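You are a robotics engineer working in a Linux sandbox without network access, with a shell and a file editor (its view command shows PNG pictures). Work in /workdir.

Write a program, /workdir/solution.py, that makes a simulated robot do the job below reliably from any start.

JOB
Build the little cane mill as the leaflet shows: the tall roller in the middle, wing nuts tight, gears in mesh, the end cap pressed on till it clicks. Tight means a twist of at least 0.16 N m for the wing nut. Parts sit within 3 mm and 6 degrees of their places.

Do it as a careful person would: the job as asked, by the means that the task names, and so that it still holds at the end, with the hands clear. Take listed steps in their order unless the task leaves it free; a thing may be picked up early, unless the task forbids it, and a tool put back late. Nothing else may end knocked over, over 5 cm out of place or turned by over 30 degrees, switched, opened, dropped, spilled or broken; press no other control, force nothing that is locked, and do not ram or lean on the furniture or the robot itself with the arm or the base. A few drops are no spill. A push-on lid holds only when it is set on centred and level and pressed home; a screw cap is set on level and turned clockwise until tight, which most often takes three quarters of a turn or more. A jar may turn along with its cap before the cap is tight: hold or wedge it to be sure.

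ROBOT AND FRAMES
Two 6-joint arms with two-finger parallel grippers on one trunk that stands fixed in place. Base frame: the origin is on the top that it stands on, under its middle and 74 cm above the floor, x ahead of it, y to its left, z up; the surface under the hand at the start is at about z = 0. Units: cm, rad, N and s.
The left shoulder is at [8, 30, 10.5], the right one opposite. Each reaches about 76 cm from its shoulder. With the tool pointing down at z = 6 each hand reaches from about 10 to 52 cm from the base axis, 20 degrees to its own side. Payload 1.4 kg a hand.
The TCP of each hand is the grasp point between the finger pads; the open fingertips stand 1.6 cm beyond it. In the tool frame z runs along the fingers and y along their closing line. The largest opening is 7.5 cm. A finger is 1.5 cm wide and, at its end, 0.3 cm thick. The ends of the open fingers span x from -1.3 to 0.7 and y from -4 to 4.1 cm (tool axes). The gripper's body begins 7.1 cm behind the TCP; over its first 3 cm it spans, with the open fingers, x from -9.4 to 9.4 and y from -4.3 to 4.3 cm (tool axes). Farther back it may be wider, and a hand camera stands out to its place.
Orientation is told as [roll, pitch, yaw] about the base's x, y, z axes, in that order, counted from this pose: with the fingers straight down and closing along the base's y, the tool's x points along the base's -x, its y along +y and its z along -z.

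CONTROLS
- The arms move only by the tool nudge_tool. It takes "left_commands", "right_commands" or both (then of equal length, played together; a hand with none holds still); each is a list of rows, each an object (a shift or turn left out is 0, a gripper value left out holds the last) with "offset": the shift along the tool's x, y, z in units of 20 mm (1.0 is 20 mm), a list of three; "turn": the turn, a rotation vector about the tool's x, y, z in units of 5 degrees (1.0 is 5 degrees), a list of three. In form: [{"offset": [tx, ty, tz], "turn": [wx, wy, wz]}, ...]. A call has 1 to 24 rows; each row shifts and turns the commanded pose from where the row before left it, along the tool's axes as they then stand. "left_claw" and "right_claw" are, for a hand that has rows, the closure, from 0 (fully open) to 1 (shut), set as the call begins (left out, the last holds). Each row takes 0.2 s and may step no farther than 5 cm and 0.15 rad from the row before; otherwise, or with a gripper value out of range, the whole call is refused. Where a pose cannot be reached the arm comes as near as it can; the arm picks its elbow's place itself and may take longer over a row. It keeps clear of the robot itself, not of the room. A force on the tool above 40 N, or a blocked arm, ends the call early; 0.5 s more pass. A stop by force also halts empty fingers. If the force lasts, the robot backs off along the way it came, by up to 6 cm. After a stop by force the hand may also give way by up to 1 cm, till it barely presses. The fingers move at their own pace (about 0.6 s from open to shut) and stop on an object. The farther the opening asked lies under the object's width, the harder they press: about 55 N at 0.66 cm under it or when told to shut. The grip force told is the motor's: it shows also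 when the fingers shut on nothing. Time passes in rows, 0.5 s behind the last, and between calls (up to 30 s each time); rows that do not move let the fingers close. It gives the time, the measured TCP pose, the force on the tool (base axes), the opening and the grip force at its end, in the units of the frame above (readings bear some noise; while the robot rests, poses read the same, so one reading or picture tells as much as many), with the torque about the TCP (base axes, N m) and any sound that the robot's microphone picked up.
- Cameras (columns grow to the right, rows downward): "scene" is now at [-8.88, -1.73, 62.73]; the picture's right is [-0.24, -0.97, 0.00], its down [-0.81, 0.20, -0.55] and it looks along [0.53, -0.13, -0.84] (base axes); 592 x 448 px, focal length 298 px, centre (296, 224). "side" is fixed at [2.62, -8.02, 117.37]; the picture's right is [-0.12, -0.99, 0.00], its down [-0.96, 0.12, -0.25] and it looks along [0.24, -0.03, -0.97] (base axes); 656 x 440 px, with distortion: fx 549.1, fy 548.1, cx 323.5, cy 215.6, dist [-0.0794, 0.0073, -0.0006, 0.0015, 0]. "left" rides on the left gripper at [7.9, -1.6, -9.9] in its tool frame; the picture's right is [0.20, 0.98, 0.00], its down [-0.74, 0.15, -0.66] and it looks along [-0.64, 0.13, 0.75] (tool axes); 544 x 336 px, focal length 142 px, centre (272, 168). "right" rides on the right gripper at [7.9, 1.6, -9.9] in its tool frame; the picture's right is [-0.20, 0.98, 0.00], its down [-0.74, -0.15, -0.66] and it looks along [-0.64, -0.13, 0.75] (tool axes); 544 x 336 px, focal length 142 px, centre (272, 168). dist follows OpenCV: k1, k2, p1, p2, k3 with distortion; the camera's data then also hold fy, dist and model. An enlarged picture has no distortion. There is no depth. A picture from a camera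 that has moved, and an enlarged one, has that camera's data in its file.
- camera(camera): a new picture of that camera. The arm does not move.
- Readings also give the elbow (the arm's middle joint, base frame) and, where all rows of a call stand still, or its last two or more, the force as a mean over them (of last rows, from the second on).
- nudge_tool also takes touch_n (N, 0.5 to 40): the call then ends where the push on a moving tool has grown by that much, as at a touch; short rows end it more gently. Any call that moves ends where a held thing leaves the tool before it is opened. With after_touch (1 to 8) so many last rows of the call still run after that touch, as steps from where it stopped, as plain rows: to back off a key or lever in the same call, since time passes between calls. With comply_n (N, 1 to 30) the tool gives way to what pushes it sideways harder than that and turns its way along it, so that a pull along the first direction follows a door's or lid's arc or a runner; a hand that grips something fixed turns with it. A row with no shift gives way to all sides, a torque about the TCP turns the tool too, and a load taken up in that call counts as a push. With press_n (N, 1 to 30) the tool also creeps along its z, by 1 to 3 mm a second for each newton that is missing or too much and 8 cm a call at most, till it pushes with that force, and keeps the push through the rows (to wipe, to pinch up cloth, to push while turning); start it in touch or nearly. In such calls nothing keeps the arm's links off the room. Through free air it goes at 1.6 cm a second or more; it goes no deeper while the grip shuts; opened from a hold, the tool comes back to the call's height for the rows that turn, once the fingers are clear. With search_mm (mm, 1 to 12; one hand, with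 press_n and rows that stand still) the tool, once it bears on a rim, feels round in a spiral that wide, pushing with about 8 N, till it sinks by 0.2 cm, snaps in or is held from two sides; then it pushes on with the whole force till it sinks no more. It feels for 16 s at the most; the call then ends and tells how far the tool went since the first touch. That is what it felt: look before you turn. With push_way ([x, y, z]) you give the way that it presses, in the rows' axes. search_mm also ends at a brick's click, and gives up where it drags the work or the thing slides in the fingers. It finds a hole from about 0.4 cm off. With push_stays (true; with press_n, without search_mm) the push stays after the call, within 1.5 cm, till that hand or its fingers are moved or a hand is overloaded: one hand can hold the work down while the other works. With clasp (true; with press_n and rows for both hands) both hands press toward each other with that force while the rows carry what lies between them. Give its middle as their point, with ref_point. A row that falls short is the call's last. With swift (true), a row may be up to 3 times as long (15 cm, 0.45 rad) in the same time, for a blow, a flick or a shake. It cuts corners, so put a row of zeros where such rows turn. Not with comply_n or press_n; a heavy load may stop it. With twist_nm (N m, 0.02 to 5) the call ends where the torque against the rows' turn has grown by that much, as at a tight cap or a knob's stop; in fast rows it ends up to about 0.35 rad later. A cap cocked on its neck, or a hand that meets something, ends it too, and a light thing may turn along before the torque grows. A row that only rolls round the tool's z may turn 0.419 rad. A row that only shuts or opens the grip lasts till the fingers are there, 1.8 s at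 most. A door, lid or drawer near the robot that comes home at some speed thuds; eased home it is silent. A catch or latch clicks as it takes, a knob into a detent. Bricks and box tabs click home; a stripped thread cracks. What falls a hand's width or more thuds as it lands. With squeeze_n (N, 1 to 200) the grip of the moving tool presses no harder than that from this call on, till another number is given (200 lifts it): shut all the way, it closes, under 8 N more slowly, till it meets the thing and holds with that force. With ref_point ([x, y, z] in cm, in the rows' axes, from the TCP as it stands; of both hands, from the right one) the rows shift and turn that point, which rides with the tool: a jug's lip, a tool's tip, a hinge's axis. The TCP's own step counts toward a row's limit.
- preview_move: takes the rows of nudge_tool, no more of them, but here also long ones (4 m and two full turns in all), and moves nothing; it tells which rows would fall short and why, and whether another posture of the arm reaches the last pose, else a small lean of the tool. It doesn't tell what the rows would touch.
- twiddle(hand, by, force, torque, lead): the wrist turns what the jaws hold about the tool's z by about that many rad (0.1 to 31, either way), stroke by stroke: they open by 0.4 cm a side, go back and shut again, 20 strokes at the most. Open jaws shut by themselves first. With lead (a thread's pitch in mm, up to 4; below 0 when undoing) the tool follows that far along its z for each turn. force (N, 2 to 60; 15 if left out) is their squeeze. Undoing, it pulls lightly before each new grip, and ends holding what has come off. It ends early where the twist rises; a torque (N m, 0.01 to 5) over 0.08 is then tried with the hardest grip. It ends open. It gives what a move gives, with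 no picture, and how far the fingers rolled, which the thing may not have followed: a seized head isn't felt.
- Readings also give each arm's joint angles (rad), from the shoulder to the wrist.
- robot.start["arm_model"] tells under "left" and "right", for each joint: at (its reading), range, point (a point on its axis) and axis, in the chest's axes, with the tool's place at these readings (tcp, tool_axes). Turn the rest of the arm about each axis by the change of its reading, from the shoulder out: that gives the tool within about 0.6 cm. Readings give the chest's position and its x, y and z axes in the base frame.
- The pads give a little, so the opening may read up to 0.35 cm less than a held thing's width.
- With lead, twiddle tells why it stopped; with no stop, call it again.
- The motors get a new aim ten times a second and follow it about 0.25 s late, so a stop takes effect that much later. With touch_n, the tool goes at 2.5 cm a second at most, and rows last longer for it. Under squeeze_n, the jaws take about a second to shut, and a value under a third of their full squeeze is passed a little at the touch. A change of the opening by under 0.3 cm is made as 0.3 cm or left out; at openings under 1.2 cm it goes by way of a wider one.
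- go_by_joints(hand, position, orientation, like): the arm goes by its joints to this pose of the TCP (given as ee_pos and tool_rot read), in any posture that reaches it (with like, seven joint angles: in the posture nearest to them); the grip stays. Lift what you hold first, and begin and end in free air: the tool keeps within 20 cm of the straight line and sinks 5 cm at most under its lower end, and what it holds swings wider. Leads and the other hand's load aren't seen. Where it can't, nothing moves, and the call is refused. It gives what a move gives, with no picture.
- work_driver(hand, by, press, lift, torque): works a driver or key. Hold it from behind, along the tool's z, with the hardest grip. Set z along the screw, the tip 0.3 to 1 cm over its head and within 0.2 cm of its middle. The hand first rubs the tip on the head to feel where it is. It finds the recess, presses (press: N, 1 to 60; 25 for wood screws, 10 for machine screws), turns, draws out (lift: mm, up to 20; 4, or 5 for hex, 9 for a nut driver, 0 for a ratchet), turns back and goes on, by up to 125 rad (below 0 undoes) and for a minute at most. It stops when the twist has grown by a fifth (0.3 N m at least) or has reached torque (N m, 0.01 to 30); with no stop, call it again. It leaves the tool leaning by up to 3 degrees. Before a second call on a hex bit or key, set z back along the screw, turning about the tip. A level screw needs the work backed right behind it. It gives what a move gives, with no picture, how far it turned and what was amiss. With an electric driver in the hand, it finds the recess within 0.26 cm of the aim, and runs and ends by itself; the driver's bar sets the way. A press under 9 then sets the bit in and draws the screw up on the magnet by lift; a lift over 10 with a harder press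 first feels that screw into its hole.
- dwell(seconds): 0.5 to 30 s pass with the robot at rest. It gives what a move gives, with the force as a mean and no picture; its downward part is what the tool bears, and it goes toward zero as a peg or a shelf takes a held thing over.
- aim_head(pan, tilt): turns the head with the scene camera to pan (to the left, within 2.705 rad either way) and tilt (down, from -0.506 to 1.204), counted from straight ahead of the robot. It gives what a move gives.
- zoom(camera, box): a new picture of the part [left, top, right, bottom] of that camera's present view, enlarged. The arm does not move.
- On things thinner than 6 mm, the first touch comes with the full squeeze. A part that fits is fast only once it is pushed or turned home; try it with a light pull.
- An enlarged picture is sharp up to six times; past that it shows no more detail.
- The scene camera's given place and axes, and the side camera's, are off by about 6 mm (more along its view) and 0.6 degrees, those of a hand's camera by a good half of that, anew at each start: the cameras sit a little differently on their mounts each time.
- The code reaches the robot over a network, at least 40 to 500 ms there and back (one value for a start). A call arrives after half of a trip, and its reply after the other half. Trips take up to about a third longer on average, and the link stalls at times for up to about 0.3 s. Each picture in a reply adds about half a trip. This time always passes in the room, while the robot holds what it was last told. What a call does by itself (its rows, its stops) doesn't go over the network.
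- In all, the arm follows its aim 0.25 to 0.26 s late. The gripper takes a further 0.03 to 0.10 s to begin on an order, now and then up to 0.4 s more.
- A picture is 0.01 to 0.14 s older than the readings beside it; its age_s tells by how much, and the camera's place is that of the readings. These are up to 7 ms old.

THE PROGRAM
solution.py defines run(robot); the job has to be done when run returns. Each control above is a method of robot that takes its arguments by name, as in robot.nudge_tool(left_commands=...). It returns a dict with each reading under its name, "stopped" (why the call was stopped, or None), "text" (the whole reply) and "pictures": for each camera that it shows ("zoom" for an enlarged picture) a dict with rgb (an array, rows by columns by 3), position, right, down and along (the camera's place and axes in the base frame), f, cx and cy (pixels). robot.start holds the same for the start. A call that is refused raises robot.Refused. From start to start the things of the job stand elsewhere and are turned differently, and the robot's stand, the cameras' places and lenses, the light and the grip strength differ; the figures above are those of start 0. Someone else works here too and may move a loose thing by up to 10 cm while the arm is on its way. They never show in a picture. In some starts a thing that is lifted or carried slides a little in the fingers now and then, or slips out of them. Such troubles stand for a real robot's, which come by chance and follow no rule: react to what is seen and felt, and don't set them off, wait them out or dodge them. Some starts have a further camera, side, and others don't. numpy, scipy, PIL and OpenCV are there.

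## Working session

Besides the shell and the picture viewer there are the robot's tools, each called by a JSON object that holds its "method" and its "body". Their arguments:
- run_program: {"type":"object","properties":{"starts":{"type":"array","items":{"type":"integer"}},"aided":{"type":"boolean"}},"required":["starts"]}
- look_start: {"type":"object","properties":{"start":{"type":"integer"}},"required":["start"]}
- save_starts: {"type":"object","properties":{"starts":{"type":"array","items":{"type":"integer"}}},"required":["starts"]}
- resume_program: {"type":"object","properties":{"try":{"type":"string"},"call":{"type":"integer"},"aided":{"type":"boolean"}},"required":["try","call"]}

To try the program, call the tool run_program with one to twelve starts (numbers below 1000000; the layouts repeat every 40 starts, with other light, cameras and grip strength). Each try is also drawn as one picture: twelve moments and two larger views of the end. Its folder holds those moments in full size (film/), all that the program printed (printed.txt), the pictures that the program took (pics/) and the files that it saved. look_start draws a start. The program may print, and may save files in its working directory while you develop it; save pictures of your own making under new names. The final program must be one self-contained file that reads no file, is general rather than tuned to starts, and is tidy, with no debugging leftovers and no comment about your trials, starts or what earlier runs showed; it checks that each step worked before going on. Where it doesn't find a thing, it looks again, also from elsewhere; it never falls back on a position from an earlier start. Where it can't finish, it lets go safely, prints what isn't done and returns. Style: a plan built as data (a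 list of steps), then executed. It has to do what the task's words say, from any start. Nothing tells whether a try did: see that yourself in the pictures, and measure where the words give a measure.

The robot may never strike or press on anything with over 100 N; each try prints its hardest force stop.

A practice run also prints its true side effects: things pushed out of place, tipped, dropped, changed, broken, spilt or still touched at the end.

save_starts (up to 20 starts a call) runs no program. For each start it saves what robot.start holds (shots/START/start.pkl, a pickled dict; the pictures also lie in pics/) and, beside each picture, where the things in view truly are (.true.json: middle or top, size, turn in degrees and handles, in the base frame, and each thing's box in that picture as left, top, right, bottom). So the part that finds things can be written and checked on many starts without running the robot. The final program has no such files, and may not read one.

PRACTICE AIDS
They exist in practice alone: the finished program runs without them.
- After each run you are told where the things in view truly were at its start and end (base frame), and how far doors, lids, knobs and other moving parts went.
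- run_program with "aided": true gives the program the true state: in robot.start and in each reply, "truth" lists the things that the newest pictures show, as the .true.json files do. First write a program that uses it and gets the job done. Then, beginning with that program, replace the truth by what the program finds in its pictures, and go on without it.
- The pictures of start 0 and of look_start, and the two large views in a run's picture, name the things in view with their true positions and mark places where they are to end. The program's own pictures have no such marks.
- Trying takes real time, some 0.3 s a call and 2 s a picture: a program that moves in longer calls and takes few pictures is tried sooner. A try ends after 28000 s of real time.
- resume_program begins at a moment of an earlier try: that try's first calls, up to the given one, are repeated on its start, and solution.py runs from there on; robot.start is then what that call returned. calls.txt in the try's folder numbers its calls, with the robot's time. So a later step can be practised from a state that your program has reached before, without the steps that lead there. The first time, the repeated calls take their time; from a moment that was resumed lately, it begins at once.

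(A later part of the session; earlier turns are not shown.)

```bash
cd /workdir && sed -n 1,16p src/d_kit.py; sed -n 62,168p src/d_kit.py; for f in runs/05[79]*/log.txt; do echo -n "${f:5:12} "; grep "eased" $f | tail -1 | cut -c12-50 | tr '\n' ' '; grep "seen bridge" $f | tail -1 | sed 's/.*place//' | cut -c1-45 | tr '\n' ' ';  grep "seen end cap" $f | tail -1 | sed 's/.*place/ cap/' | cut -c1-28; done
```

```text
# ---------------------------------------------------------------- the kit
# The world frame has its origin under the middle of the mill's foot, on the board; x points away
# from the spout. A part's frame has its origin at the bottom of its axis and z up, as it is built in.

TABLE = -1.2
BOARD = (-12.45, 20.55, -44.0, 44.0)
SHAFTS, STUDS, HOLDERS = (-5.0, 0.0, 5.0), (-10.8, 10.8), ((14.0, 20.0), (14.0, 29.0), (14.0, 38.0))
STUD_TOP, HUB_FLATS, HEX_PLAY = 12.9, 2.1, 8 * DEG


def at_height(outline, z):
    return [(*p, z) for p in outline]


    s.loop([(0, -21, 0.1), (0, 21, 0.1), (14.9, 21, 25.7), (14.9, -21, 25.7)])
    return s.finish()


def heap_shape(radius):
    s = Shape()
    s.drum(radius, 0, 6.0)
    s.drum(0.65 * radius, 6.0, 11.0)
    return s.finish()


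def bush_shape():
    s = Shape(0.08, COLOURED)
    s.drum(0.78, 0, 0.2, rims=(True, False), sides=False)
    s.drum(0.89, 0.11, 1.5)
    s.drum(1.39, 1.5, 2.3)
    s.circle(0.63, 0)
    s.circle(0.77, 2.3)
    s.circle(0.63, 2.13, mouth=(0.77, 2.3))
    return s.finish()


def roller_shape(top, tip=None, flutes=0):
    s = Shape(0.12)
    for at in polygon(2.34, flutes) if flutes else ():
        s.line((*at, 2.0), (*at, 8.5))
    s.drum(0.46, 0, 0.2, rims=(True, False), sides=False)
    s.drum(0.59, 0.13, 2.0)
    s.drum(2.34, 2.0, 8.5)
    s.drum(0.59, 8.5, 9.5)
    s.drum(0.54, 9.5, top - 0.15, rims=(False, False))
    s.drum(0.39, top - 0.2, top, rims=(False, True), sides=False)
    if tip:
        s.drum(0.29, top, tip)
    return s.finish()


def shaft_shape(top):
    """The six-sided upper end of a roller."""
    s = Shape(0.06)
    s.prism(polygon(0.577, 6), 9.5, top - 0.17, False)
    for corner in polygon(0.577, 6):
        s.line((*corner, 9.6), (*corner, top - 0.17))
    s.loop(at_height(polygon(0.577, 6), top - 0.17))
    s.loop(at_height(polygon(0.41, 6), top))
    return s.finish()


def spacer_shape():
    s = Shape(0.1)
    s.drum(0.9, 0, 7.5)
    for z, depth in ((0, 0.15), (7.5, -0.15)):
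        s.circle(0.44, z + depth, mouth=(0.6, z), step=0.05)
    return s.finish()


def bridge_shape():
    s = Shape(0.2, COLOURED)
    s.box(-2.3, 2.3, -12.5, 12.5, 0, 1.0)
    for y in SHAFTS + STUDS:
        s.circle(0.61 if y in SHAFTS else 0.4, 1.0, (0, y), step=0.1)
    return s.finish()


def nut_shape():
    s = Shape(0.06, COLOURED)
    s.drum(0.9, 0, 1.1)
    s.circle(0.42, 1.1)
    s.circle(0.42, 0)
    wing = [(0.7, 0.15), (1.35, 0.4), (2.08, 1.2), (2.07, 1.92), (1.59, 2.1), (0.67, 1.06)]
    for k in (1, -1):
        s.block([(k * x, -0.17, z) for x, z in wing], [(k * x, 0.17, z) for x, z in wing])
    return s.finish()


def gear_shape():
    s = Shape(0.1)
    s.drum(2.1, 0, 1.2, rims=(False, False), sides=False)
    s.drum(1.19, 1.2, 2.37, rims=(False, True))
    tooth = [(2.05, -0.275), (2.5, -0.235), (2.85, -0.085), (2.85, 0.085), (2.5, 0.235), (2.05, 0.275)]
    for k in range(12):
        low, high = (apply(spin(k * 30 * DEG), at_height(tooth, z)) for z in (0, 1.2))
        s.block(low, high, False)
        for i in range(5):
            s.line(low[i], low[i + 1])
            s.line(high[i], high[i + 1])
        s.line(low[2], high[2])
        s.line(low[3], high[3])
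        s.line(high[5], apply(spin(30 * DEG), high[0]))
    s.step = 0.04
    s.loop(at_height(polygon(0.612, 6), 2.4))
    s.loop(at_height(polygon(0.612, 6), 0))
    return s.finish()


def crank_shape():
    s = Shape(0.15, COLOURED)
    s.box(0.9, 13.9, -0.75, 0.75, 0.4, 1.2)
    s.drum(1.1, 1.2, 6.5, (13.3, 0))
    s.drum(0.78, 6.5, 7.0, (13.3, 0), (False, True), False)
    s.step = 0.07
    s.drum(1.2, 0, 1.6)
    s.loop(at_height(polygon(0.612, 6, 30 * DEG), 1.6))
    return s.finish()


def cap_shape():
057_start299  eased [-0.01 -0.05  0.05] 0.7  [ 0.02 -0.05  0.02] [-0.14 -0.89 -0.16] tool  cap [ 0.06 -0.03 -0.08] [-0
057_start301  eased [-0.1  -0.01 -0.02] 0.1  [ 0.1   0.   -0.02] [ 0.08  0.87 -0.01] tool  cap [0.13 0.06 0.03] [ 0.18
057_start302  eased [0.04 0.04 0.05] 0.2  [ 0.02 -0.06  0.  ] [ 0.05  1.18 -0.19] tool  cap [ 0.05  0.01 -0.1 ] [-0
057_start305  eased [-0.04 -0.03 -0.  ] 0.3  [0.04 0.01 0.02] [ 0.09  1.22 -0.17] tool [-  cap [ 0.12  0.03 -0.02] [-0
057_start307  eased [-0.03  0.04  0.02] 0.4  [ 0.02 -0.05  0.01] [-0.4   0.34  0.13] tool  cap [ 0.2   0.03 -0.06] [ 0
057_start308  eased [-0.04  0.07  0.01] 0.2  [ 0.05 -0.06  0.03] [-0.13  1.    0.19] tool  cap [ 0.08  0.02 -0.06] [-0
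057_start309  eased [-0.03  0.02  0.01] 0.2  [ 0.02 -0.03 -0.  ] [-0.07  0.55  0.27] tool  cap [ 0.2   0.1  -0.02] [ 0
057_start311  eased [-0.06 -0.    0.03] 0.2  [ 0.07 -0.01  0.02] [-0.36  1.1   0.36] tool  cap [ 0.08  0.11 -0.01] [ 0
059_start285  eased [0.01 0.05 0.09] 0.3  [0.02 0.02 0.03] [ 0.04 -0.24 -0.03] tool [   cap [ 0.13 -0.02  0.11] [-0
059_start293  eased [-0.01  0.11  0.05] 0.2  [-0.01  0.04  0.04] [-0.01 -1.04 -0.09] tool  cap [ 0.01  0.06 -0.02] [-0
059_start295  eased [0.03 0.   0.03] 0.3  [ 0.04 -0.01  0.02] [-0.06 -0.67  0.02] tool  cap [-0.    0.05  0.06] [-0
059_start312  eased [-0.05 -0.02  0.02] 0.5  [ 0.04 -0.   -0.01] [-0.01  0.2   0.04] tool  cap [ 0.12  0.05 -0.05] [-0
059_start313  eased [-0.   -0.03  0.04] 0.5  [ 0.01 -0.02  0.  ] [ 0.03 -0.39  0.17] tool  cap [ 0.03  0.03 -0.03] [-0
059_start314  eased [-0.06  0.01  0.  ] 0.2  [ 0.06 -0.01  0.03] [-0.12  0.95  0.11] tool  cap [0.03 0.11 0.01] [ 0.07
059_start316  eased [-0.01  0.06  0.04] 0.2  [-0.02  0.04  0.04] [-0.02 -0.26 -0.02] tool  cap [ 0.09 -0.01 -0.06] [-0
059_start319 
```

```bash
cd /workdir && ls && wc -l src/*.py solution.py && ls runs | tail -20
```

```text
build.py
cb.sh
dev.py
ed.py
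exp
fake.py
harness.py
lg.sh
lib.py
mont.py
pics
runs
shots
solution.py
src
start0
tmp
truth.py
   182 src/a_geo.py
   156 src/b_shape.py
   270 src/c_fit.py
   284 src/d_kit.py
   327 src/e_arm.py
   199 src/f_world.py
   410 src/g_eyes.py
   277 src/h_plan.py
    40 src/i_steps.py
   465 src/j_hands.py
   329 src/k_build.py
  3004 solution.py
  5943 total
055_start254
056_start247
057_start299
057_start301
057_start302
057_start305
057_start307
057_start308
057_start309
057_start311
058_start252
058_start9
059_start285
059_start293
059_start295
059_start312
059_start313
059_start314
059_start316
059_start319
```

```bash
cd /workdir && cat src/a_geo.py src/b_shape.py src/c_fit.py
```

```text
import copy
import itertools
import math
import re
from contextlib import suppress
from dataclasses import astuple, dataclass
from functools import lru_cache

import cv2
import numpy as np
from scipy import ndimage, optimize, spatial
from scipy.spatial.transform import Rotation

# ---------------------------------------------------------------- rigid motions (cm, rad)

X, Y, Z = np.eye(3)
DEG = math.pi / 180
TOOL_DOWN = np.diag([-1.0, 1.0, -1.0])


def unit(v):
    v = np.asarray(v, float)
    return v / max(np.linalg.norm(v), 1e-12)


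def cross(a, b):
    a, b = np.asarray(a, float), np.asarray(b, float)
    return a[..., [1, 2, 0]] * b[..., [2, 0, 1]] - a[..., [2, 0, 1]] * b[..., [1, 2, 0]]


def rot(v):
    """Rotation matrix of a rotation vector."""
    return cv2.Rodrigues(np.asarray(v, float).reshape(3, 1))[0]


def rotvec(R):
    return Rotation.from_matrix(R[:3, :3]).as_rotvec()


def pose(p=(0, 0, 0), R=None):
    T = np.eye(4)
    T[:3, 3] = p
    if R is not None:
        T[:3, :3] = R
    return T


def spin(angle):
    return pose(R=rot(Z * angle))


def inv(T):
    return pose(-T[:3, :3].T @ T[:3, 3], T[:3, :3].T)


def apply(T, pts):
    return np.asarray(pts, float) @ T[:3, :3].T + T[:3, 3]


def shifted(T, d):
    return pose(T[:3, 3] + d, T[:3, :3])


def turned(T, v, about):
    """T turned by the rotation vector v round the point `about`."""
    R = rot(v)
    return pose(about + R @ (T[:3, 3] - about), R @ T[:3, :3])


def blend(A, B, s):
    R = A[:3, :3] @ rot(s * rotvec(A[:3, :3].T @ B[:3, :3]))
    return pose(A[:3, 3] + s * (B[:3, 3] - A[:3, 3]), R)


def gap(A, B):
    """Distance and angle between two poses."""
    return np.linalg.norm(A[:3, 3] - B[:3, 3]), np.linalg.norm(rotvec(A[:3, :3].T @ B[:3, :3]))


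def alike(A, B, far=0.7, turn=7 * DEG):
    return all(np.less(gap(A, B), (far, turn)))


def swing(a, b):
    """The shortest rotation vector that takes direction a to b."""
    axis = cross(a, b)
    if np.linalg.norm(axis) < 1e-9 and np.dot(a, b) < 0:
        return math.pi * unit(cross(a, X if abs(a[0]) < 0.9 else Y))
    return unit(axis) * math.atan2(np.linalg.norm(axis), np.dot(a, b))


def angle_between(a, b):
    return math.atan2(np.linalg.norm(cross(a, b)), np.dot(a, b))


def wrap(angle, period=2 * math.pi):
    return (angle + period / 2) % period - period / 2


def heading(v):
    return math.atan2(v[1], v[0])


def frame(p, z, y):
    """Pose at p with the given z axis, its y axis as near to y as can be."""
    z = unit(z)
    x = unit(cross(y, z))
    return pose(p, np.column_stack([x, cross(z, x), z]))


# ---------------------------------------------------------------- the arms' kinematics

ARM_BASE = {"left": np.array([6.0, 30.0, 10.5]), "right": np.array([6.0, -30.0, 10.5])}
SHOULDER_OUT, UPPER_ARM, FOREARM, FOREARM_BEND = 2.0, 26.4, 25.224, 0.2402
WRIST_LINK, HAND_LENGTH, HAND_OFFSET = 7.4, 16.63, 4.4
JOINT_LOW = np.array([-2.58, -1.53, 0.035, -1.535, -1.535, -2.059])
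JOINT_HIGH = np.array([2.58, 2.05, 3.05, 1.535, 1.535, 2.059])


def _turns(axis, a):
    R = np.zeros(np.shape(a) + (3, 3))
    i, j = (axis + 1) % 3, (axis + 2) % 3
    R[..., axis, axis] = 1
    R[..., i, i] = R[..., j, j] = np.cos(a)
    R[..., j, i] = np.sin(a)
    R[..., i, j] = -np.sin(a)
    return R


def chain(side, q):
    """Joint points (..., 6, 3), joint axes (..., 6, 3) and the tool pose (..., 4, 4)."""
    q = np.asarray(q, float)
    R1 = _turns(2, q[..., 0])
    out, across = R1[..., 0], R1[..., 1]
    up = np.broadcast_to(Z, out.shape)

    def along(angle):
        return out * np.sin(angle)[..., None] + up * np.cos(angle)[..., None]

    pitch = q[..., 1] + q[..., 2] + q[..., 3]
    base = np.broadcast_to(ARM_BASE[side], out.shape)
    shoulder = base + SHOULDER_OUT * out
    elbow = shoulder + UPPER_ARM * along(q[..., 1])
    bend = elbow + FOREARM * along(q[..., 1] + q[..., 2] - FOREARM_BEND)
    wrist = bend + WRIST_LINK * along(pitch)
    R4 = R1 @ _turns(1, pitch)
    R = R4 @ _turns(0, q[..., 4]) @ _turns(2, q[..., 5])
    T = np.zeros(q.shape[:-1] + (4, 4))
    T[..., :3, :3], T[..., 3, 3] = R, 1
    T[..., :3, 3] = wrist + HAND_LENGTH * R[..., 2] + HAND_OFFSET * R[..., 0]
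    points = np.stack([base, shoulder, elbow, bend, wrist, wrist], -2)
    axes = np.stack([up, across, across, across, R4[..., 0], R[..., 2]], -2)
    return points, axes, T


def joints_for(side, T):
    """Joint angles (..., 6) for tool poses (..., 4, 4), and how far inside their limits they lie."""
    x, z = T[..., :3, 0], T[..., :3, 2]
    w = T[..., :3, 3] - HAND_LENGTH * z - HAND_OFFSET * x - ARM_BASE[side]
    q1 = np.arctan2(w[..., 1], w[..., 0])
    c, s = np.cos(q1), np.sin(q1)
    pitch = np.arctan2(z[..., 0] * c + z[..., 1] * s, z[..., 2]) % (2 * math.pi)
    pitch = np.where(pitch > 5.5, pitch - 2 * math.pi, pitch)
    q5 = np.arcsin(np.clip(z[..., 0] * s - z[..., 1] * c, -1, 1))
    r = np.hypot(w[..., 0], w[..., 1]) - SHOULDER_OUT - WRIST_LINK * np.sin(pitch)
    h = w[..., 2] - WRIST_LINK * np.cos(pitch)
    fold = (r * r + h * h - UPPER_ARM ** 2 - FOREARM ** 2) / (2 * UPPER_ARM * FOREARM)
    knee = np.arccos(np.clip(fold, -1, 1))
    q2 = np.arctan2(r, h) - np.arctan2(FOREARM * np.sin(knee), UPPER_ARM + FOREARM * np.cos(knee))
    q3 = knee + FOREARM_BEND
    R5 = _turns(2, q1) @ _turns(1, pitch) @ _turns(0, q5)
    q6 = np.arctan2((R5[..., 1] * x).sum(-1), (R5[..., 0] * x).sum(-1))
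    q = np.stack([q1, q2, q3, pitch - q2 - q3, q5, q6], -1)
    room = np.minimum(q - JOINT_LOW, JOINT_HIGH - q).min(-1)
    return q, np.minimum(room, np.where(fold < 1, knee - 0.25, -fold))


def read_pose(reply, side):
    R = Rotation.from_euler("xyz", reply[side + "_tool_rot"]).as_matrix() @ TOOL_DOWN
    return pose(reply[side + "_ee_pos"], R)


# ---------------------------------------------------------------- shapes: solids and their edges

GREY, COLOURED, OUTLINE = 0, 1, 2
CHANNEL_WEIGHTS = np.array([[1.0, 1.0, 1.0], [0.45, 1.6, 1.6], [0.1, 1.8, 0.6]], np.float32)


def polygon(r, n, first=0.0):
    a = first + np.arange(n) * 2 * math.pi / n
    return np.column_stack([r * np.cos(a), r * np.sin(a)])


class Shape:
    """A union of cylinders and convex blocks, with the edges that a picture shows of it."""

    def __init__(self, step=0.12, paint=GREY):
        self.step, self.paint = step, paint
        self.samples, self.sides, self.rods, self.blocks, self.hulls = [], [], [], [], []

    def _add(self, pts, dirs, paint=None, mouth=(0, 0, 0, 0)):
        tail = np.tile([*mouth, self.paint if paint is None else paint], (len(pts), 1))
        self.samples.append(np.hstack([pts, np.broadcast_to(dirs, pts.shape), tail]))

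    def line(self, a, b, paint=None):
        a, b = np.asarray(a, float), np.asarray(b, float)
        n = max(1, round(np.linalg.norm(b - a) / self.step))
        self._add(a + np.outer((np.arange(n) + 0.5) / n, b - a), unit(b - a), paint)

    def loop(self, pts, paint=None):
        for a, b in zip(pts, np.roll(pts, -1, 0)):
            self.line(a, b, paint)

    def circle(self, r, z, at=(0, 0), mouth=None, step=None):
        """A round edge; with mouth = (radius, z) it lies in a recess and shows only through that."""
        n = max(16, round(2 * math.pi * r / (step or self.step)))
        a = (np.arange(n) + 0.5) * 2 * math.pi / n
        c, s = np.cos(a), np.sin(a)
        pts = np.column_stack([at[0] + r * c, at[1] + r * s, np.full(n, z)])
        self._add(pts, np.column_stack([-s, c, 0 * a]), None, (*at, mouth[1], mouth[0]) if mouth else (0, 0, 0, 0))

    def rod(self, a, b, r, solid=True, sides=True, paint=None):
        a, b = np.asarray(a, float), np.asarray(b, float)
        u, length = unit(b - a), np.linalg.norm(b - a)
        if solid:
            self.rods.append([*a, *u, length, r])
            ring = polygon(r, 16) @ rot(swing(Z, u))[:, :2].T
            self.hulls.append(np.vstack([a + ring, b + ring]))
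        if sides:
            n = max(1, round(length / self.step))
            for s in (np.arange(n) + 0.5) / n:
                self.sides.append([*(a + s * (b - a)), *u, r, self.paint if paint is None else paint])

    def drum(self, r, z0, z1, at=(0, 0), rims=(True, True), sides=True, step=None):
        self.rod((*at, z0), (*at, z1), r, sides=sides)
        for z, drawn in zip((z0, z1), rims):
            if drawn:
                self.circle(r, z, at, step=step)

    def block(self, bottom, top, edges=True):
        """A convex solid between two faces whose corners match."""
        bottom, top = np.asarray(bottom, float), np.asarray(top, float)
        corners = np.vstack([bottom, top])
        planes = np.unique(np.round(spatial.ConvexHull(corners).equations, 4), axis=0)
        self.blocks.append(planes)
        self.hulls.append(corners)
        if edges:
            self.loop(bottom)
            self.loop(top)
            for a, b in zip(bottom, top):
                self.line(a, b)

    def prism(self, outline, z0, z1, edges=True):
        self.block([(*p, z0) for p in outline], [(*p, z1) for p in outline], edges)

    def box(self, x0, x1, y0, y1, z0, z1, edges=True):
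        self.prism([(x0, y0), (x1, y0), (x1, y1), (x0, y1)], z0, z1, edges)

    def finish(self):
        self.samples = np.vstack(self.samples) if self.samples else np.zeros((0, 11))
        self.sides, self.rods = np.reshape(self.sides, (-1, 8)), np.reshape(self.rods, (-1, 8))
        most = max([len(b) for b in self.blocks], default=1)
        self.blocks = np.reshape([np.resize(b, (most, 4)) for b in self.blocks], (-1, most, 4))
        ends = np.vstack(self.hulls + [self.samples[:, :3]])
        self.centre, self.half = (ends.min(0) + ends.max(0)) / 2, (ends.max(0) - ends.min(0)) / 2
        self.radius = np.linalg.norm(self.half)
        return self

    def crossed(self, start, way, grow=-0.03, ahead=1.0):
        """Which of the rays start + t * way, 0 < t < ahead, pass through the solid."""
        hit = np.zeros(len(start), bool)
        if len(self.rods):
            a, u, length, r = self.rods[:, :3], self.rods[:, 3:6], self.rods[:, 6], self.rods[:, 7] + grow
            oz, dz = start @ u.T - (a * u).sum(1), way @ u.T
            dz = np.where(abs(dz) < 1e-9, 1e-9, dz)
            A = np.maximum((way * way).sum(1)[:, None] - dz * dz, 1e-9)
            B = (start * way).sum(1)[:, None] - way @ a.T - oz * dz
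            C = (start * start).sum(1)[:, None] - 2 * start @ a.T + (a * a).sum(1) - oz * oz - r * r
            root = np.sqrt(np.maximum(B * B - A * C, 0))
            t0, t1 = (-grow - oz) / dz, (length + grow - oz) / dz
            enter = np.maximum(np.maximum((-B - root) / A, np.minimum(t0, t1)), 0)
            leave = np.minimum(np.minimum((-B + root) / A, np.maximum(t0, t1)), ahead)
            hit |= (enter < leave).any(1)
        if len(self.blocks):
            normals = self.blocks[..., :3].reshape(-1, 3)
            size = (len(start),) + self.blocks.shape[:2]
            out = (start @ normals.T).reshape(size) + self.blocks[..., 3] - grow
            rate = (way @ normals.T).reshape(size)
            rate = np.where(abs(rate) < 1e-9, 1e-9, rate)
            t = -out / rate
            enter = np.where(rate < 0, t, 0).max(2)
            leave = np.where(rate > 0, t, ahead).min(2)
            hit |= (np.maximum(enter, 0) < np.minimum(leave, ahead)).any(1)
        return hit

    def distance(self, pts):
        """How far points lie from the solid (for blocks, at least how far); negative inside."""
        best = np.full(len(pts), np.inf)
        if len(self.rods):
            a, u, length, r = self.rods[:, :3], self.rods[:, 3:6], self.rods[:, 6], self.rods[:, 7]
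            z = pts @ u.T - (a * u).sum(1)
            square = (pts * pts).sum(1)[:, None] - 2 * pts @ a.T + (a * a).sum(1) - z * z
            side, end = np.sqrt(np.maximum(square, 0)) - r, np.maximum(-z, z - length)
            d = np.hypot(np.maximum(side, 0), np.maximum(end, 0)) + np.minimum(np.maximum(side, end), 0)
            best = d.min(1)
        if len(self.blocks):
            out = (pts @ self.blocks[..., :3].reshape(-1, 3).T).reshape((len(pts),) + self.blocks.shape[:2])
            best = np.minimum(best, (out + self.blocks[..., 3]).max(2).min(1))
        return best

    def edges_from(self, eye, thin=1):
        """Points, directions and paints of the edges that an eye (in the shape's frame) sees."""
        S, rods = self.samples[::thin], self.sides[::thin]
        pts, dirs, paints = S[:, :3], S[:, 3:6], S[:, 10]
        start, seen = pts.copy(), np.ones(len(S), bool)
        deep = S[:, 9] > 0
        if deep.any():
            way = eye - pts[deep]
            t = (S[deep, 8] - pts[deep, 2]) / np.where(abs(way[:, 2]) < 1e-6, 1e-6, way[:, 2])
            start[deep] += t[:, None] * way
            seen[deep] = (t > 0) & (np.linalg.norm(start[deep, :2] - S[deep, 6:8], axis=1) < S[deep, 9])
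        if len(rods):
            u, r = rods[:, 3:6], rods[:, 6:7]
            e = eye - rods[:, :3]
            e -= (e * u).sum(1)[:, None] * u
            far = np.maximum(np.linalg.norm(e, axis=1)[:, None], 1e-6)
            k = np.minimum(r / far, 1)
            near, aside = rods[:, :3] + r * k * e / far, r * np.sqrt(1 - k * k) * cross(u, e / far)
            limbs = np.vstack([near + aside, near - aside])
            pts, start = np.vstack([pts, limbs]), np.vstack([start, limbs])
            dirs, paints = np.vstack([dirs, u, u]), np.hstack([paints, rods[:, 7], rods[:, 7]])
            seen = np.hstack([seen, k[:, 0] < 1, k[:, 0] < 1])
        seen &= ~self.crossed(start, eye - start)
        rim = seen & (paints == OUTLINE)
        seen[rim] = ~self.crossed(pts[rim], pts[rim] - eye)
        return pts[seen], dirs[seen], paints[seen].astype(int)


# ---------------------------------------------------------------- fitting shapes to pictures


class View:
    """A picture with the pose C of its camera, and what may hide things in it: (shape, pose) pairs."""

    def __init__(self, picture, C, camera="", covers=(), grey=None):
        self.rgb = np.ascontiguousarray(picture["rgb"][..., :3])
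        self.f, self.centre = picture["f"], np.array([picture["cx"], picture["cy"]]) - 0.5
        self.C, self.camera, self.covers = C, camera, list(covers)
        self.size = np.array(self.rgb.shape[1::-1])
        self.grey, self._levels = grey, {}

    def level(self, blur):
        """Brightness and two colour differences, smoothed."""
        if blur not in self._levels:
            mix = np.array([[0.33, 0.4, 0.27], [0.6, -0.6, 0.0], [0.25, 0.35, -0.6]], np.float32)
            self._levels[blur] = cv2.GaussianBlur(self.rgb.astype(np.float32) @ mix.T, (0, 0), blur)
        return self._levels[blur]

    def pixels(self, seen):
        """Pixels of points given in the camera's frame."""
        return self.f * seen[..., :2] / np.maximum(seen[..., 2:], 0.5) + self.centre

    def project(self, pts):
        return self.pixels(apply(inv(self.C), pts))

    def scale(self, point):
        """Pixels to the cm at a point."""
        return self.f / max(apply(inv(self.C), point)[2], 1.0)

    def inside(self, uv, margin=3):
        return ((uv > margin) & (uv < self.size - 1 - margin)).all(-1)


def camera_pose(picture):
    R = np.column_stack([picture["right"], picture["down"], picture["along"]])
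    left, _, right = np.linalg.svd(R)
    return pose(picture["position"], left @ right)


def covered(pts, eye, covers, grow=0.05):
    """Which world points the (shape, pose) pairs hide from the eye."""
    hidden = np.zeros(len(pts), bool)
    if not len(pts):
        return hidden
    way = eye - pts
    square = (way * way).sum(1)
    for shape, T in covers:
        off = apply(T, shape.centre) - pts
        t = np.clip((off * way).sum(1) / square, 0, 1)
        near = ~hidden & (np.linalg.norm(off - t[:, None] * way, axis=1) < shape.radius + 0.3)
        if near.any():
            lift = pts[near] + way[near] * (0.25 / np.sqrt(square[near]))[:, None]
            hidden[near] = shape.crossed(apply(inv(T), lift), way[near] @ T[:3, :3], grow)
    return hidden


class Unknown:
    """A pose to be found: a first guess, and how far it may shift (cm) and turn (degrees)."""

    def __init__(self, T, shift, turn, axes=None, about=None):
        self.guess, self.T, self.x = T, T, np.zeros(6)
        axes = np.eye(3) if axes is None else axes
        self.about = T[:3, 3] if about is None else np.asarray(about, float)
        self.spread = np.zeros((6, 6))
        self.spread[:3, :3] = axes * shift
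        self.spread[3:, 3:] = axes * np.multiply(turn, DEG)

    def at(self, x):
        d = self.spread @ x
        return shifted(turned(self.guess, d[3:], self.about), d[:3])


class Sighting:
    """A shape in a view. Its pose and the camera's are chains of fixed and unknown poses."""

    def __init__(self, view, shape, links, camera=None, covers=(), most=450, weight=1.0, pitch=2.5):
        self.view, self.shape, self.links = view, shape, links
        self.camera = camera or [view.C]
        self.covers, self.most, self.weight, self.pitch, self.length = list(covers), most, weight, pitch, 0.0

    @staticmethod
    def _product(links):
        T = np.eye(4)
        for link in links:
            T = T @ (link.T if isinstance(link, Unknown) else link)
        return T

    def relative(self):
        return inv(self._product(self.camera)) @ self._product(self.links)

    def trace(self, hide=True):
        """The visible edge points in the camera's frame, their pixels, normals and paints."""
        view, C, T = self.view, self._product(self.camera), self._product(self.links)
        M = inv(C) @ T
        eye = inv(M)[:3, 3]
        spacing = self.shape.step * view.f / max(np.linalg.norm(eye - self.shape.centre), 5)
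        thin = max(1, int(self.pitch / spacing))
        pts, dirs, paints = self.shape.edges_from(eye, thin)
        seen, dirs = apply(M, pts), dirs @ M[:3, :3].T
        uv = view.pixels(seen)
        along = dirs[:, :2] - seen[:, :2] * dirs[:, 2:] / np.maximum(seen[:, 2:], 0.5)
        length = np.linalg.norm(along, axis=1)
        keep = np.flatnonzero((seen[:, 2] > 2) & view.inside(uv) & (length > 0.2))
        if hide:
            keep = keep[~covered(apply(T, pts[keep]), C[:3, 3], self.covers)]
            keep = keep[~covered(apply(view.C, seen[keep]), view.C[:3, 3], view.covers, 0.15)]
        self.length = length[keep].clip(0, 1).sum() * thin * self.shape.step
        if len(keep) > self.most:
            keep = keep[np.linspace(0, len(keep) - 1, self.most).astype(int)]
        along = along[keep] / length[keep, None]
        return seen[keep], uv[keep], np.column_stack([-along[:, 1], along[:, 0]]), paints[keep]


PROFILE = 14


def edge_profiles(view, uv, normals, paints, pitch):
    """How strong an edge of the right direction is at each step along the normals, from 0 to 1."""
    image = view.level(0.7 if pitch < 1.3 else 1.2 if pitch < 2.6 else 2.4)
    steps = np.arange(-PROFILE - 1, PROFILE + 2) * pitch
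    along = np.column_stack([normals[:, 1], -normals[:, 0]]) * max(1.6, pitch)
    at = uv[:, None, None] + along[:, None, None] * np.array([-1, 0, 1])[:, None, None]
    at = (at + normals[:, None, None] * steps[:, None]).reshape(len(uv), -1, 2).astype(np.float32)
    strip = cv2.remap(image, at, None, cv2.INTER_LINEAR, borderMode=cv2.BORDER_REPLICATE)
    strip = strip.reshape(len(uv), 3, -1, 3)
    light = strip[:, 1, 1:-1, 0]
    strip = strip * CHANNEL_WEIGHTS[paints][:, None, None]
    across = np.linalg.norm((strip[:, :, 2:] - strip[:, :, :-2]).mean(1), axis=-1) / (2 * min(pitch, 1.5))
    askew = np.linalg.norm(strip[:, 2, 1:-1] - strip[:, 0, 1:-1], axis=-1) / (2 * max(1.6, pitch))
    clutter = ndimage.uniform_filter1d(askew, 7, axis=1)
    clean = np.maximum(across - 0.7 * askew, 0)
    return across, clean / (clean + 1.5 + 0.02 * light + 1.5 * clutter)


def edge_peaks(across, strength):
    """Sub-step places of the edges along each profile, and their strengths (0 where there is none)."""
    low, mid, high = across[:, :-2], across[:, 1:-1], across[:, 2:]
    peak = (mid >= low) & (mid > high)
    bend = np.where(peak, low - 2 * mid + high, -1) - 1e-6
    places = np.arange(-PROFILE + 1, PROFILE) + np.where(peak, 0.5 * (low - high) / bend, 0)
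    nearby = ndimage.maximum_filter1d(mid, 9, axis=1) + 1e-6
    return places, np.where(peak, strength[:, 1:-1] ** 2 * np.sqrt(mid / nearby), 0)


class Fit:
    """Moves the unknown poses till the shapes' edges lie on those of the pictures."""

    def __init__(self, sightings, unknowns):
        self.sightings, self.unknowns = sightings, unknowns
        self.x = np.concatenate([unknown.x for unknown in unknowns])
        self.cov = np.eye(len(self.x))
        self.rng = np.random.default_rng(0)
        self.support, self.counts = [0.0] * len(sightings), [0] * len(sightings)

    def _set(self, x):
        for i, unknown in enumerate(self.unknowns):
            unknown.x = x[6 * i:6 * i + 6]
            unknown.T = unknown.at(unknown.x)

    def _twists(self):
        """For each sighting, how its shape moves in the camera's frame with each parameter."""
        now = [inv(s.relative()) for s in self.sightings]
        twists = np.zeros((len(now), 6, len(self.x)))
        for k in range(len(self.x)):
            self._set(self.x + 1e-4 * (np.arange(len(self.x)) == k))
            for i, s in enumerate(self.sightings):
                D = s.relative() @ now[i]
                twists[i, :, k] = D[0, 3], D[1, 3], D[2, 3], D[2, 1], D[0, 2], D[1, 0]
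        self._set(self.x)
        return twists * 1e4

    def _measure(self, spread):
        """Edge profiles of all sightings, wide enough for that covariance, and their Jacobians."""
        rows = []
        for i, (s, twist) in enumerate(zip(self.sightings, self._twists())):
            seen, uv, normals, paints = s.trace()
            self.counts[i] = len(uv)
            if not len(uv):
                continue
            push = np.column_stack([normals, -(normals * seen[:, :2]).sum(1) / seen[:, 2]]) * s.view.f / seen[:, 2:]
            J = np.hstack([push, cross(seen, push)]) @ twist
            reach = 2.5 * np.sqrt(((J @ spread) * J).sum(1).mean())
            pitch = float(np.clip(reach / PROFILE, 0.8, 8))
            places, power = edge_peaks(*edge_profiles(s.view, uv, normals, paints, pitch))
            rows.append((J / pitch, places, power, np.full(len(uv), s.weight), np.full(len(uv), i)))
        return [np.concatenate(column) for column in zip(*rows)] if rows else None

    def _search(self, J, places, power, weight, spread):
        """The best step among random ones, drawn ever closer round the best so far."""
        few = slice(None, None, max(1, len(J) // 500))
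        field = np.pad(ndimage.gaussian_filter1d(power[few], 0.9, axis=1) * 2.25, ((0, 0), (1, 1)))
        field = (np.minimum(field, 0.6) * weight[few, None]).astype(np.float32)
        Jf, base = J[few].astype(np.float32), np.arange(len(field))[:, None] * field.shape[1]
        root = np.linalg.cholesky(spread + 1e-9 * np.eye(len(spread)))

        def merit(steps):
            index = np.clip(Jf @ steps.T.astype(np.float32) + PROFILE + 0.5, 0, field.shape[1] - 1).astype(np.int32)
            return field.ravel()[base + index].sum(0) - 0.002 * len(field) * ((self.x + steps) ** 2).sum(1)

        pool = np.vstack([0 * self.x, self.rng.standard_normal((1500, len(self.x))) @ root.T])
        for scale, kept in ((0.5, 40), (0.3, 20), (0.2, 12), (0.1, 6)):
            best = pool[np.argsort(-merit(pool))[:kept]]
            noise = self.rng.standard_normal((kept * (700 // kept), len(self.x))) @ root.T
            pool = np.vstack([best, np.repeat(best, 700 // kept, 0) + scale * noise])
        return pool[np.argmax(merit(pool))]

    def _settle(self, J, places, power, weight, step, widths):
        for width in widths:
            pull = power * np.exp(-0.5 * ((places - (J @ step)[:, None]) / width) ** 2)
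            target = places[np.arange(len(J)), pull.argmax(1)]
            w = weight * pull.max(1) / (pull.max(1) + 0.15) / (2.5 * width) ** 2
            H = J.T @ (J * w[:, None]) + np.eye(len(step))
            step = np.linalg.solve(H, J.T @ (w * target) - self.x)
        self.cov = np.linalg.inv(H)
        return step

    def run(self, scales=(1.0, 0.35, 0.0)):
        """One round for each scale of the search (in units of the first guess's spread; 0: none)."""
        for scale in scales:
            spread = scale ** 2 * np.eye(len(self.x))
            measured = self._measure(spread)
            if measured is None:
                break
            J, places, power, weight, owner = measured
            step = self._search(J, places, power, weight, spread) if scale else 0 * self.x
            step = self._settle(J, places, power, weight, step, (1.6, 1.2, 1.2, 0.9, 0.9, 0.9))
            self.x = self.x + step
            self._set(self.x)
            hits = (np.sqrt(power) * np.exp(-0.5 * ((places - (J @ step)[:, None]) / 1.2) ** 2)).max(1)
            self.support = [hits[owner == i].mean() if n else 0.0 for i, n in enumerate(self.counts)]
        return self

    def best_of(self, starts, scales, enough=1.0):
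        """Run from each of some starts, till one turns out well enough, and keep the best."""
        self.best = (-np.inf,)
        for self.x in starts:
            self._set(self.x)
            merit = self.run(scales).score - 0.002 * (self.x ** 2).sum()
            if merit > self.best[0]:
                self.best = (merit, self.x, self.cov, self.support, list(self.counts))
            if merit > enough:
                break
        _, self.x, self.cov, self.support, self.counts = self.best
        self._set(self.x)
        return self

    def hunt(self, scales, tries, enough=1.0):
        """Run from ever new starts, round the first guess and round the best fit so far."""
        def starts(first):
            for attempt in range(tries):
                jump = self.rng.standard_normal(len(first)) * scales[0]
                yield first + 0.8 * jump * bool(attempt) if attempt % 2 == 0 else self.best[1] + 0.4 * jump

        return self.best_of(starts(self.x), scales, enough)

    def score_of(self, sightings):
        """The share of their edges that the pictures bear out."""
        counts = [count * (s in sightings) for s, count in zip(self.sightings, self.counts)]
        return float(np.dot(self.support, counts) / max(sum(counts), 1))

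    @property
    def score(self):
        return self.score_of(self.sightings)

    def doubt(self, unknown):
        """The covariance of an unknown's shift and turn."""
        i = 6 * self.unknowns.index(unknown)
        return unknown.spread @ self.cov[i:i + 6, i:i + 6] @ unknown.spread.T
```

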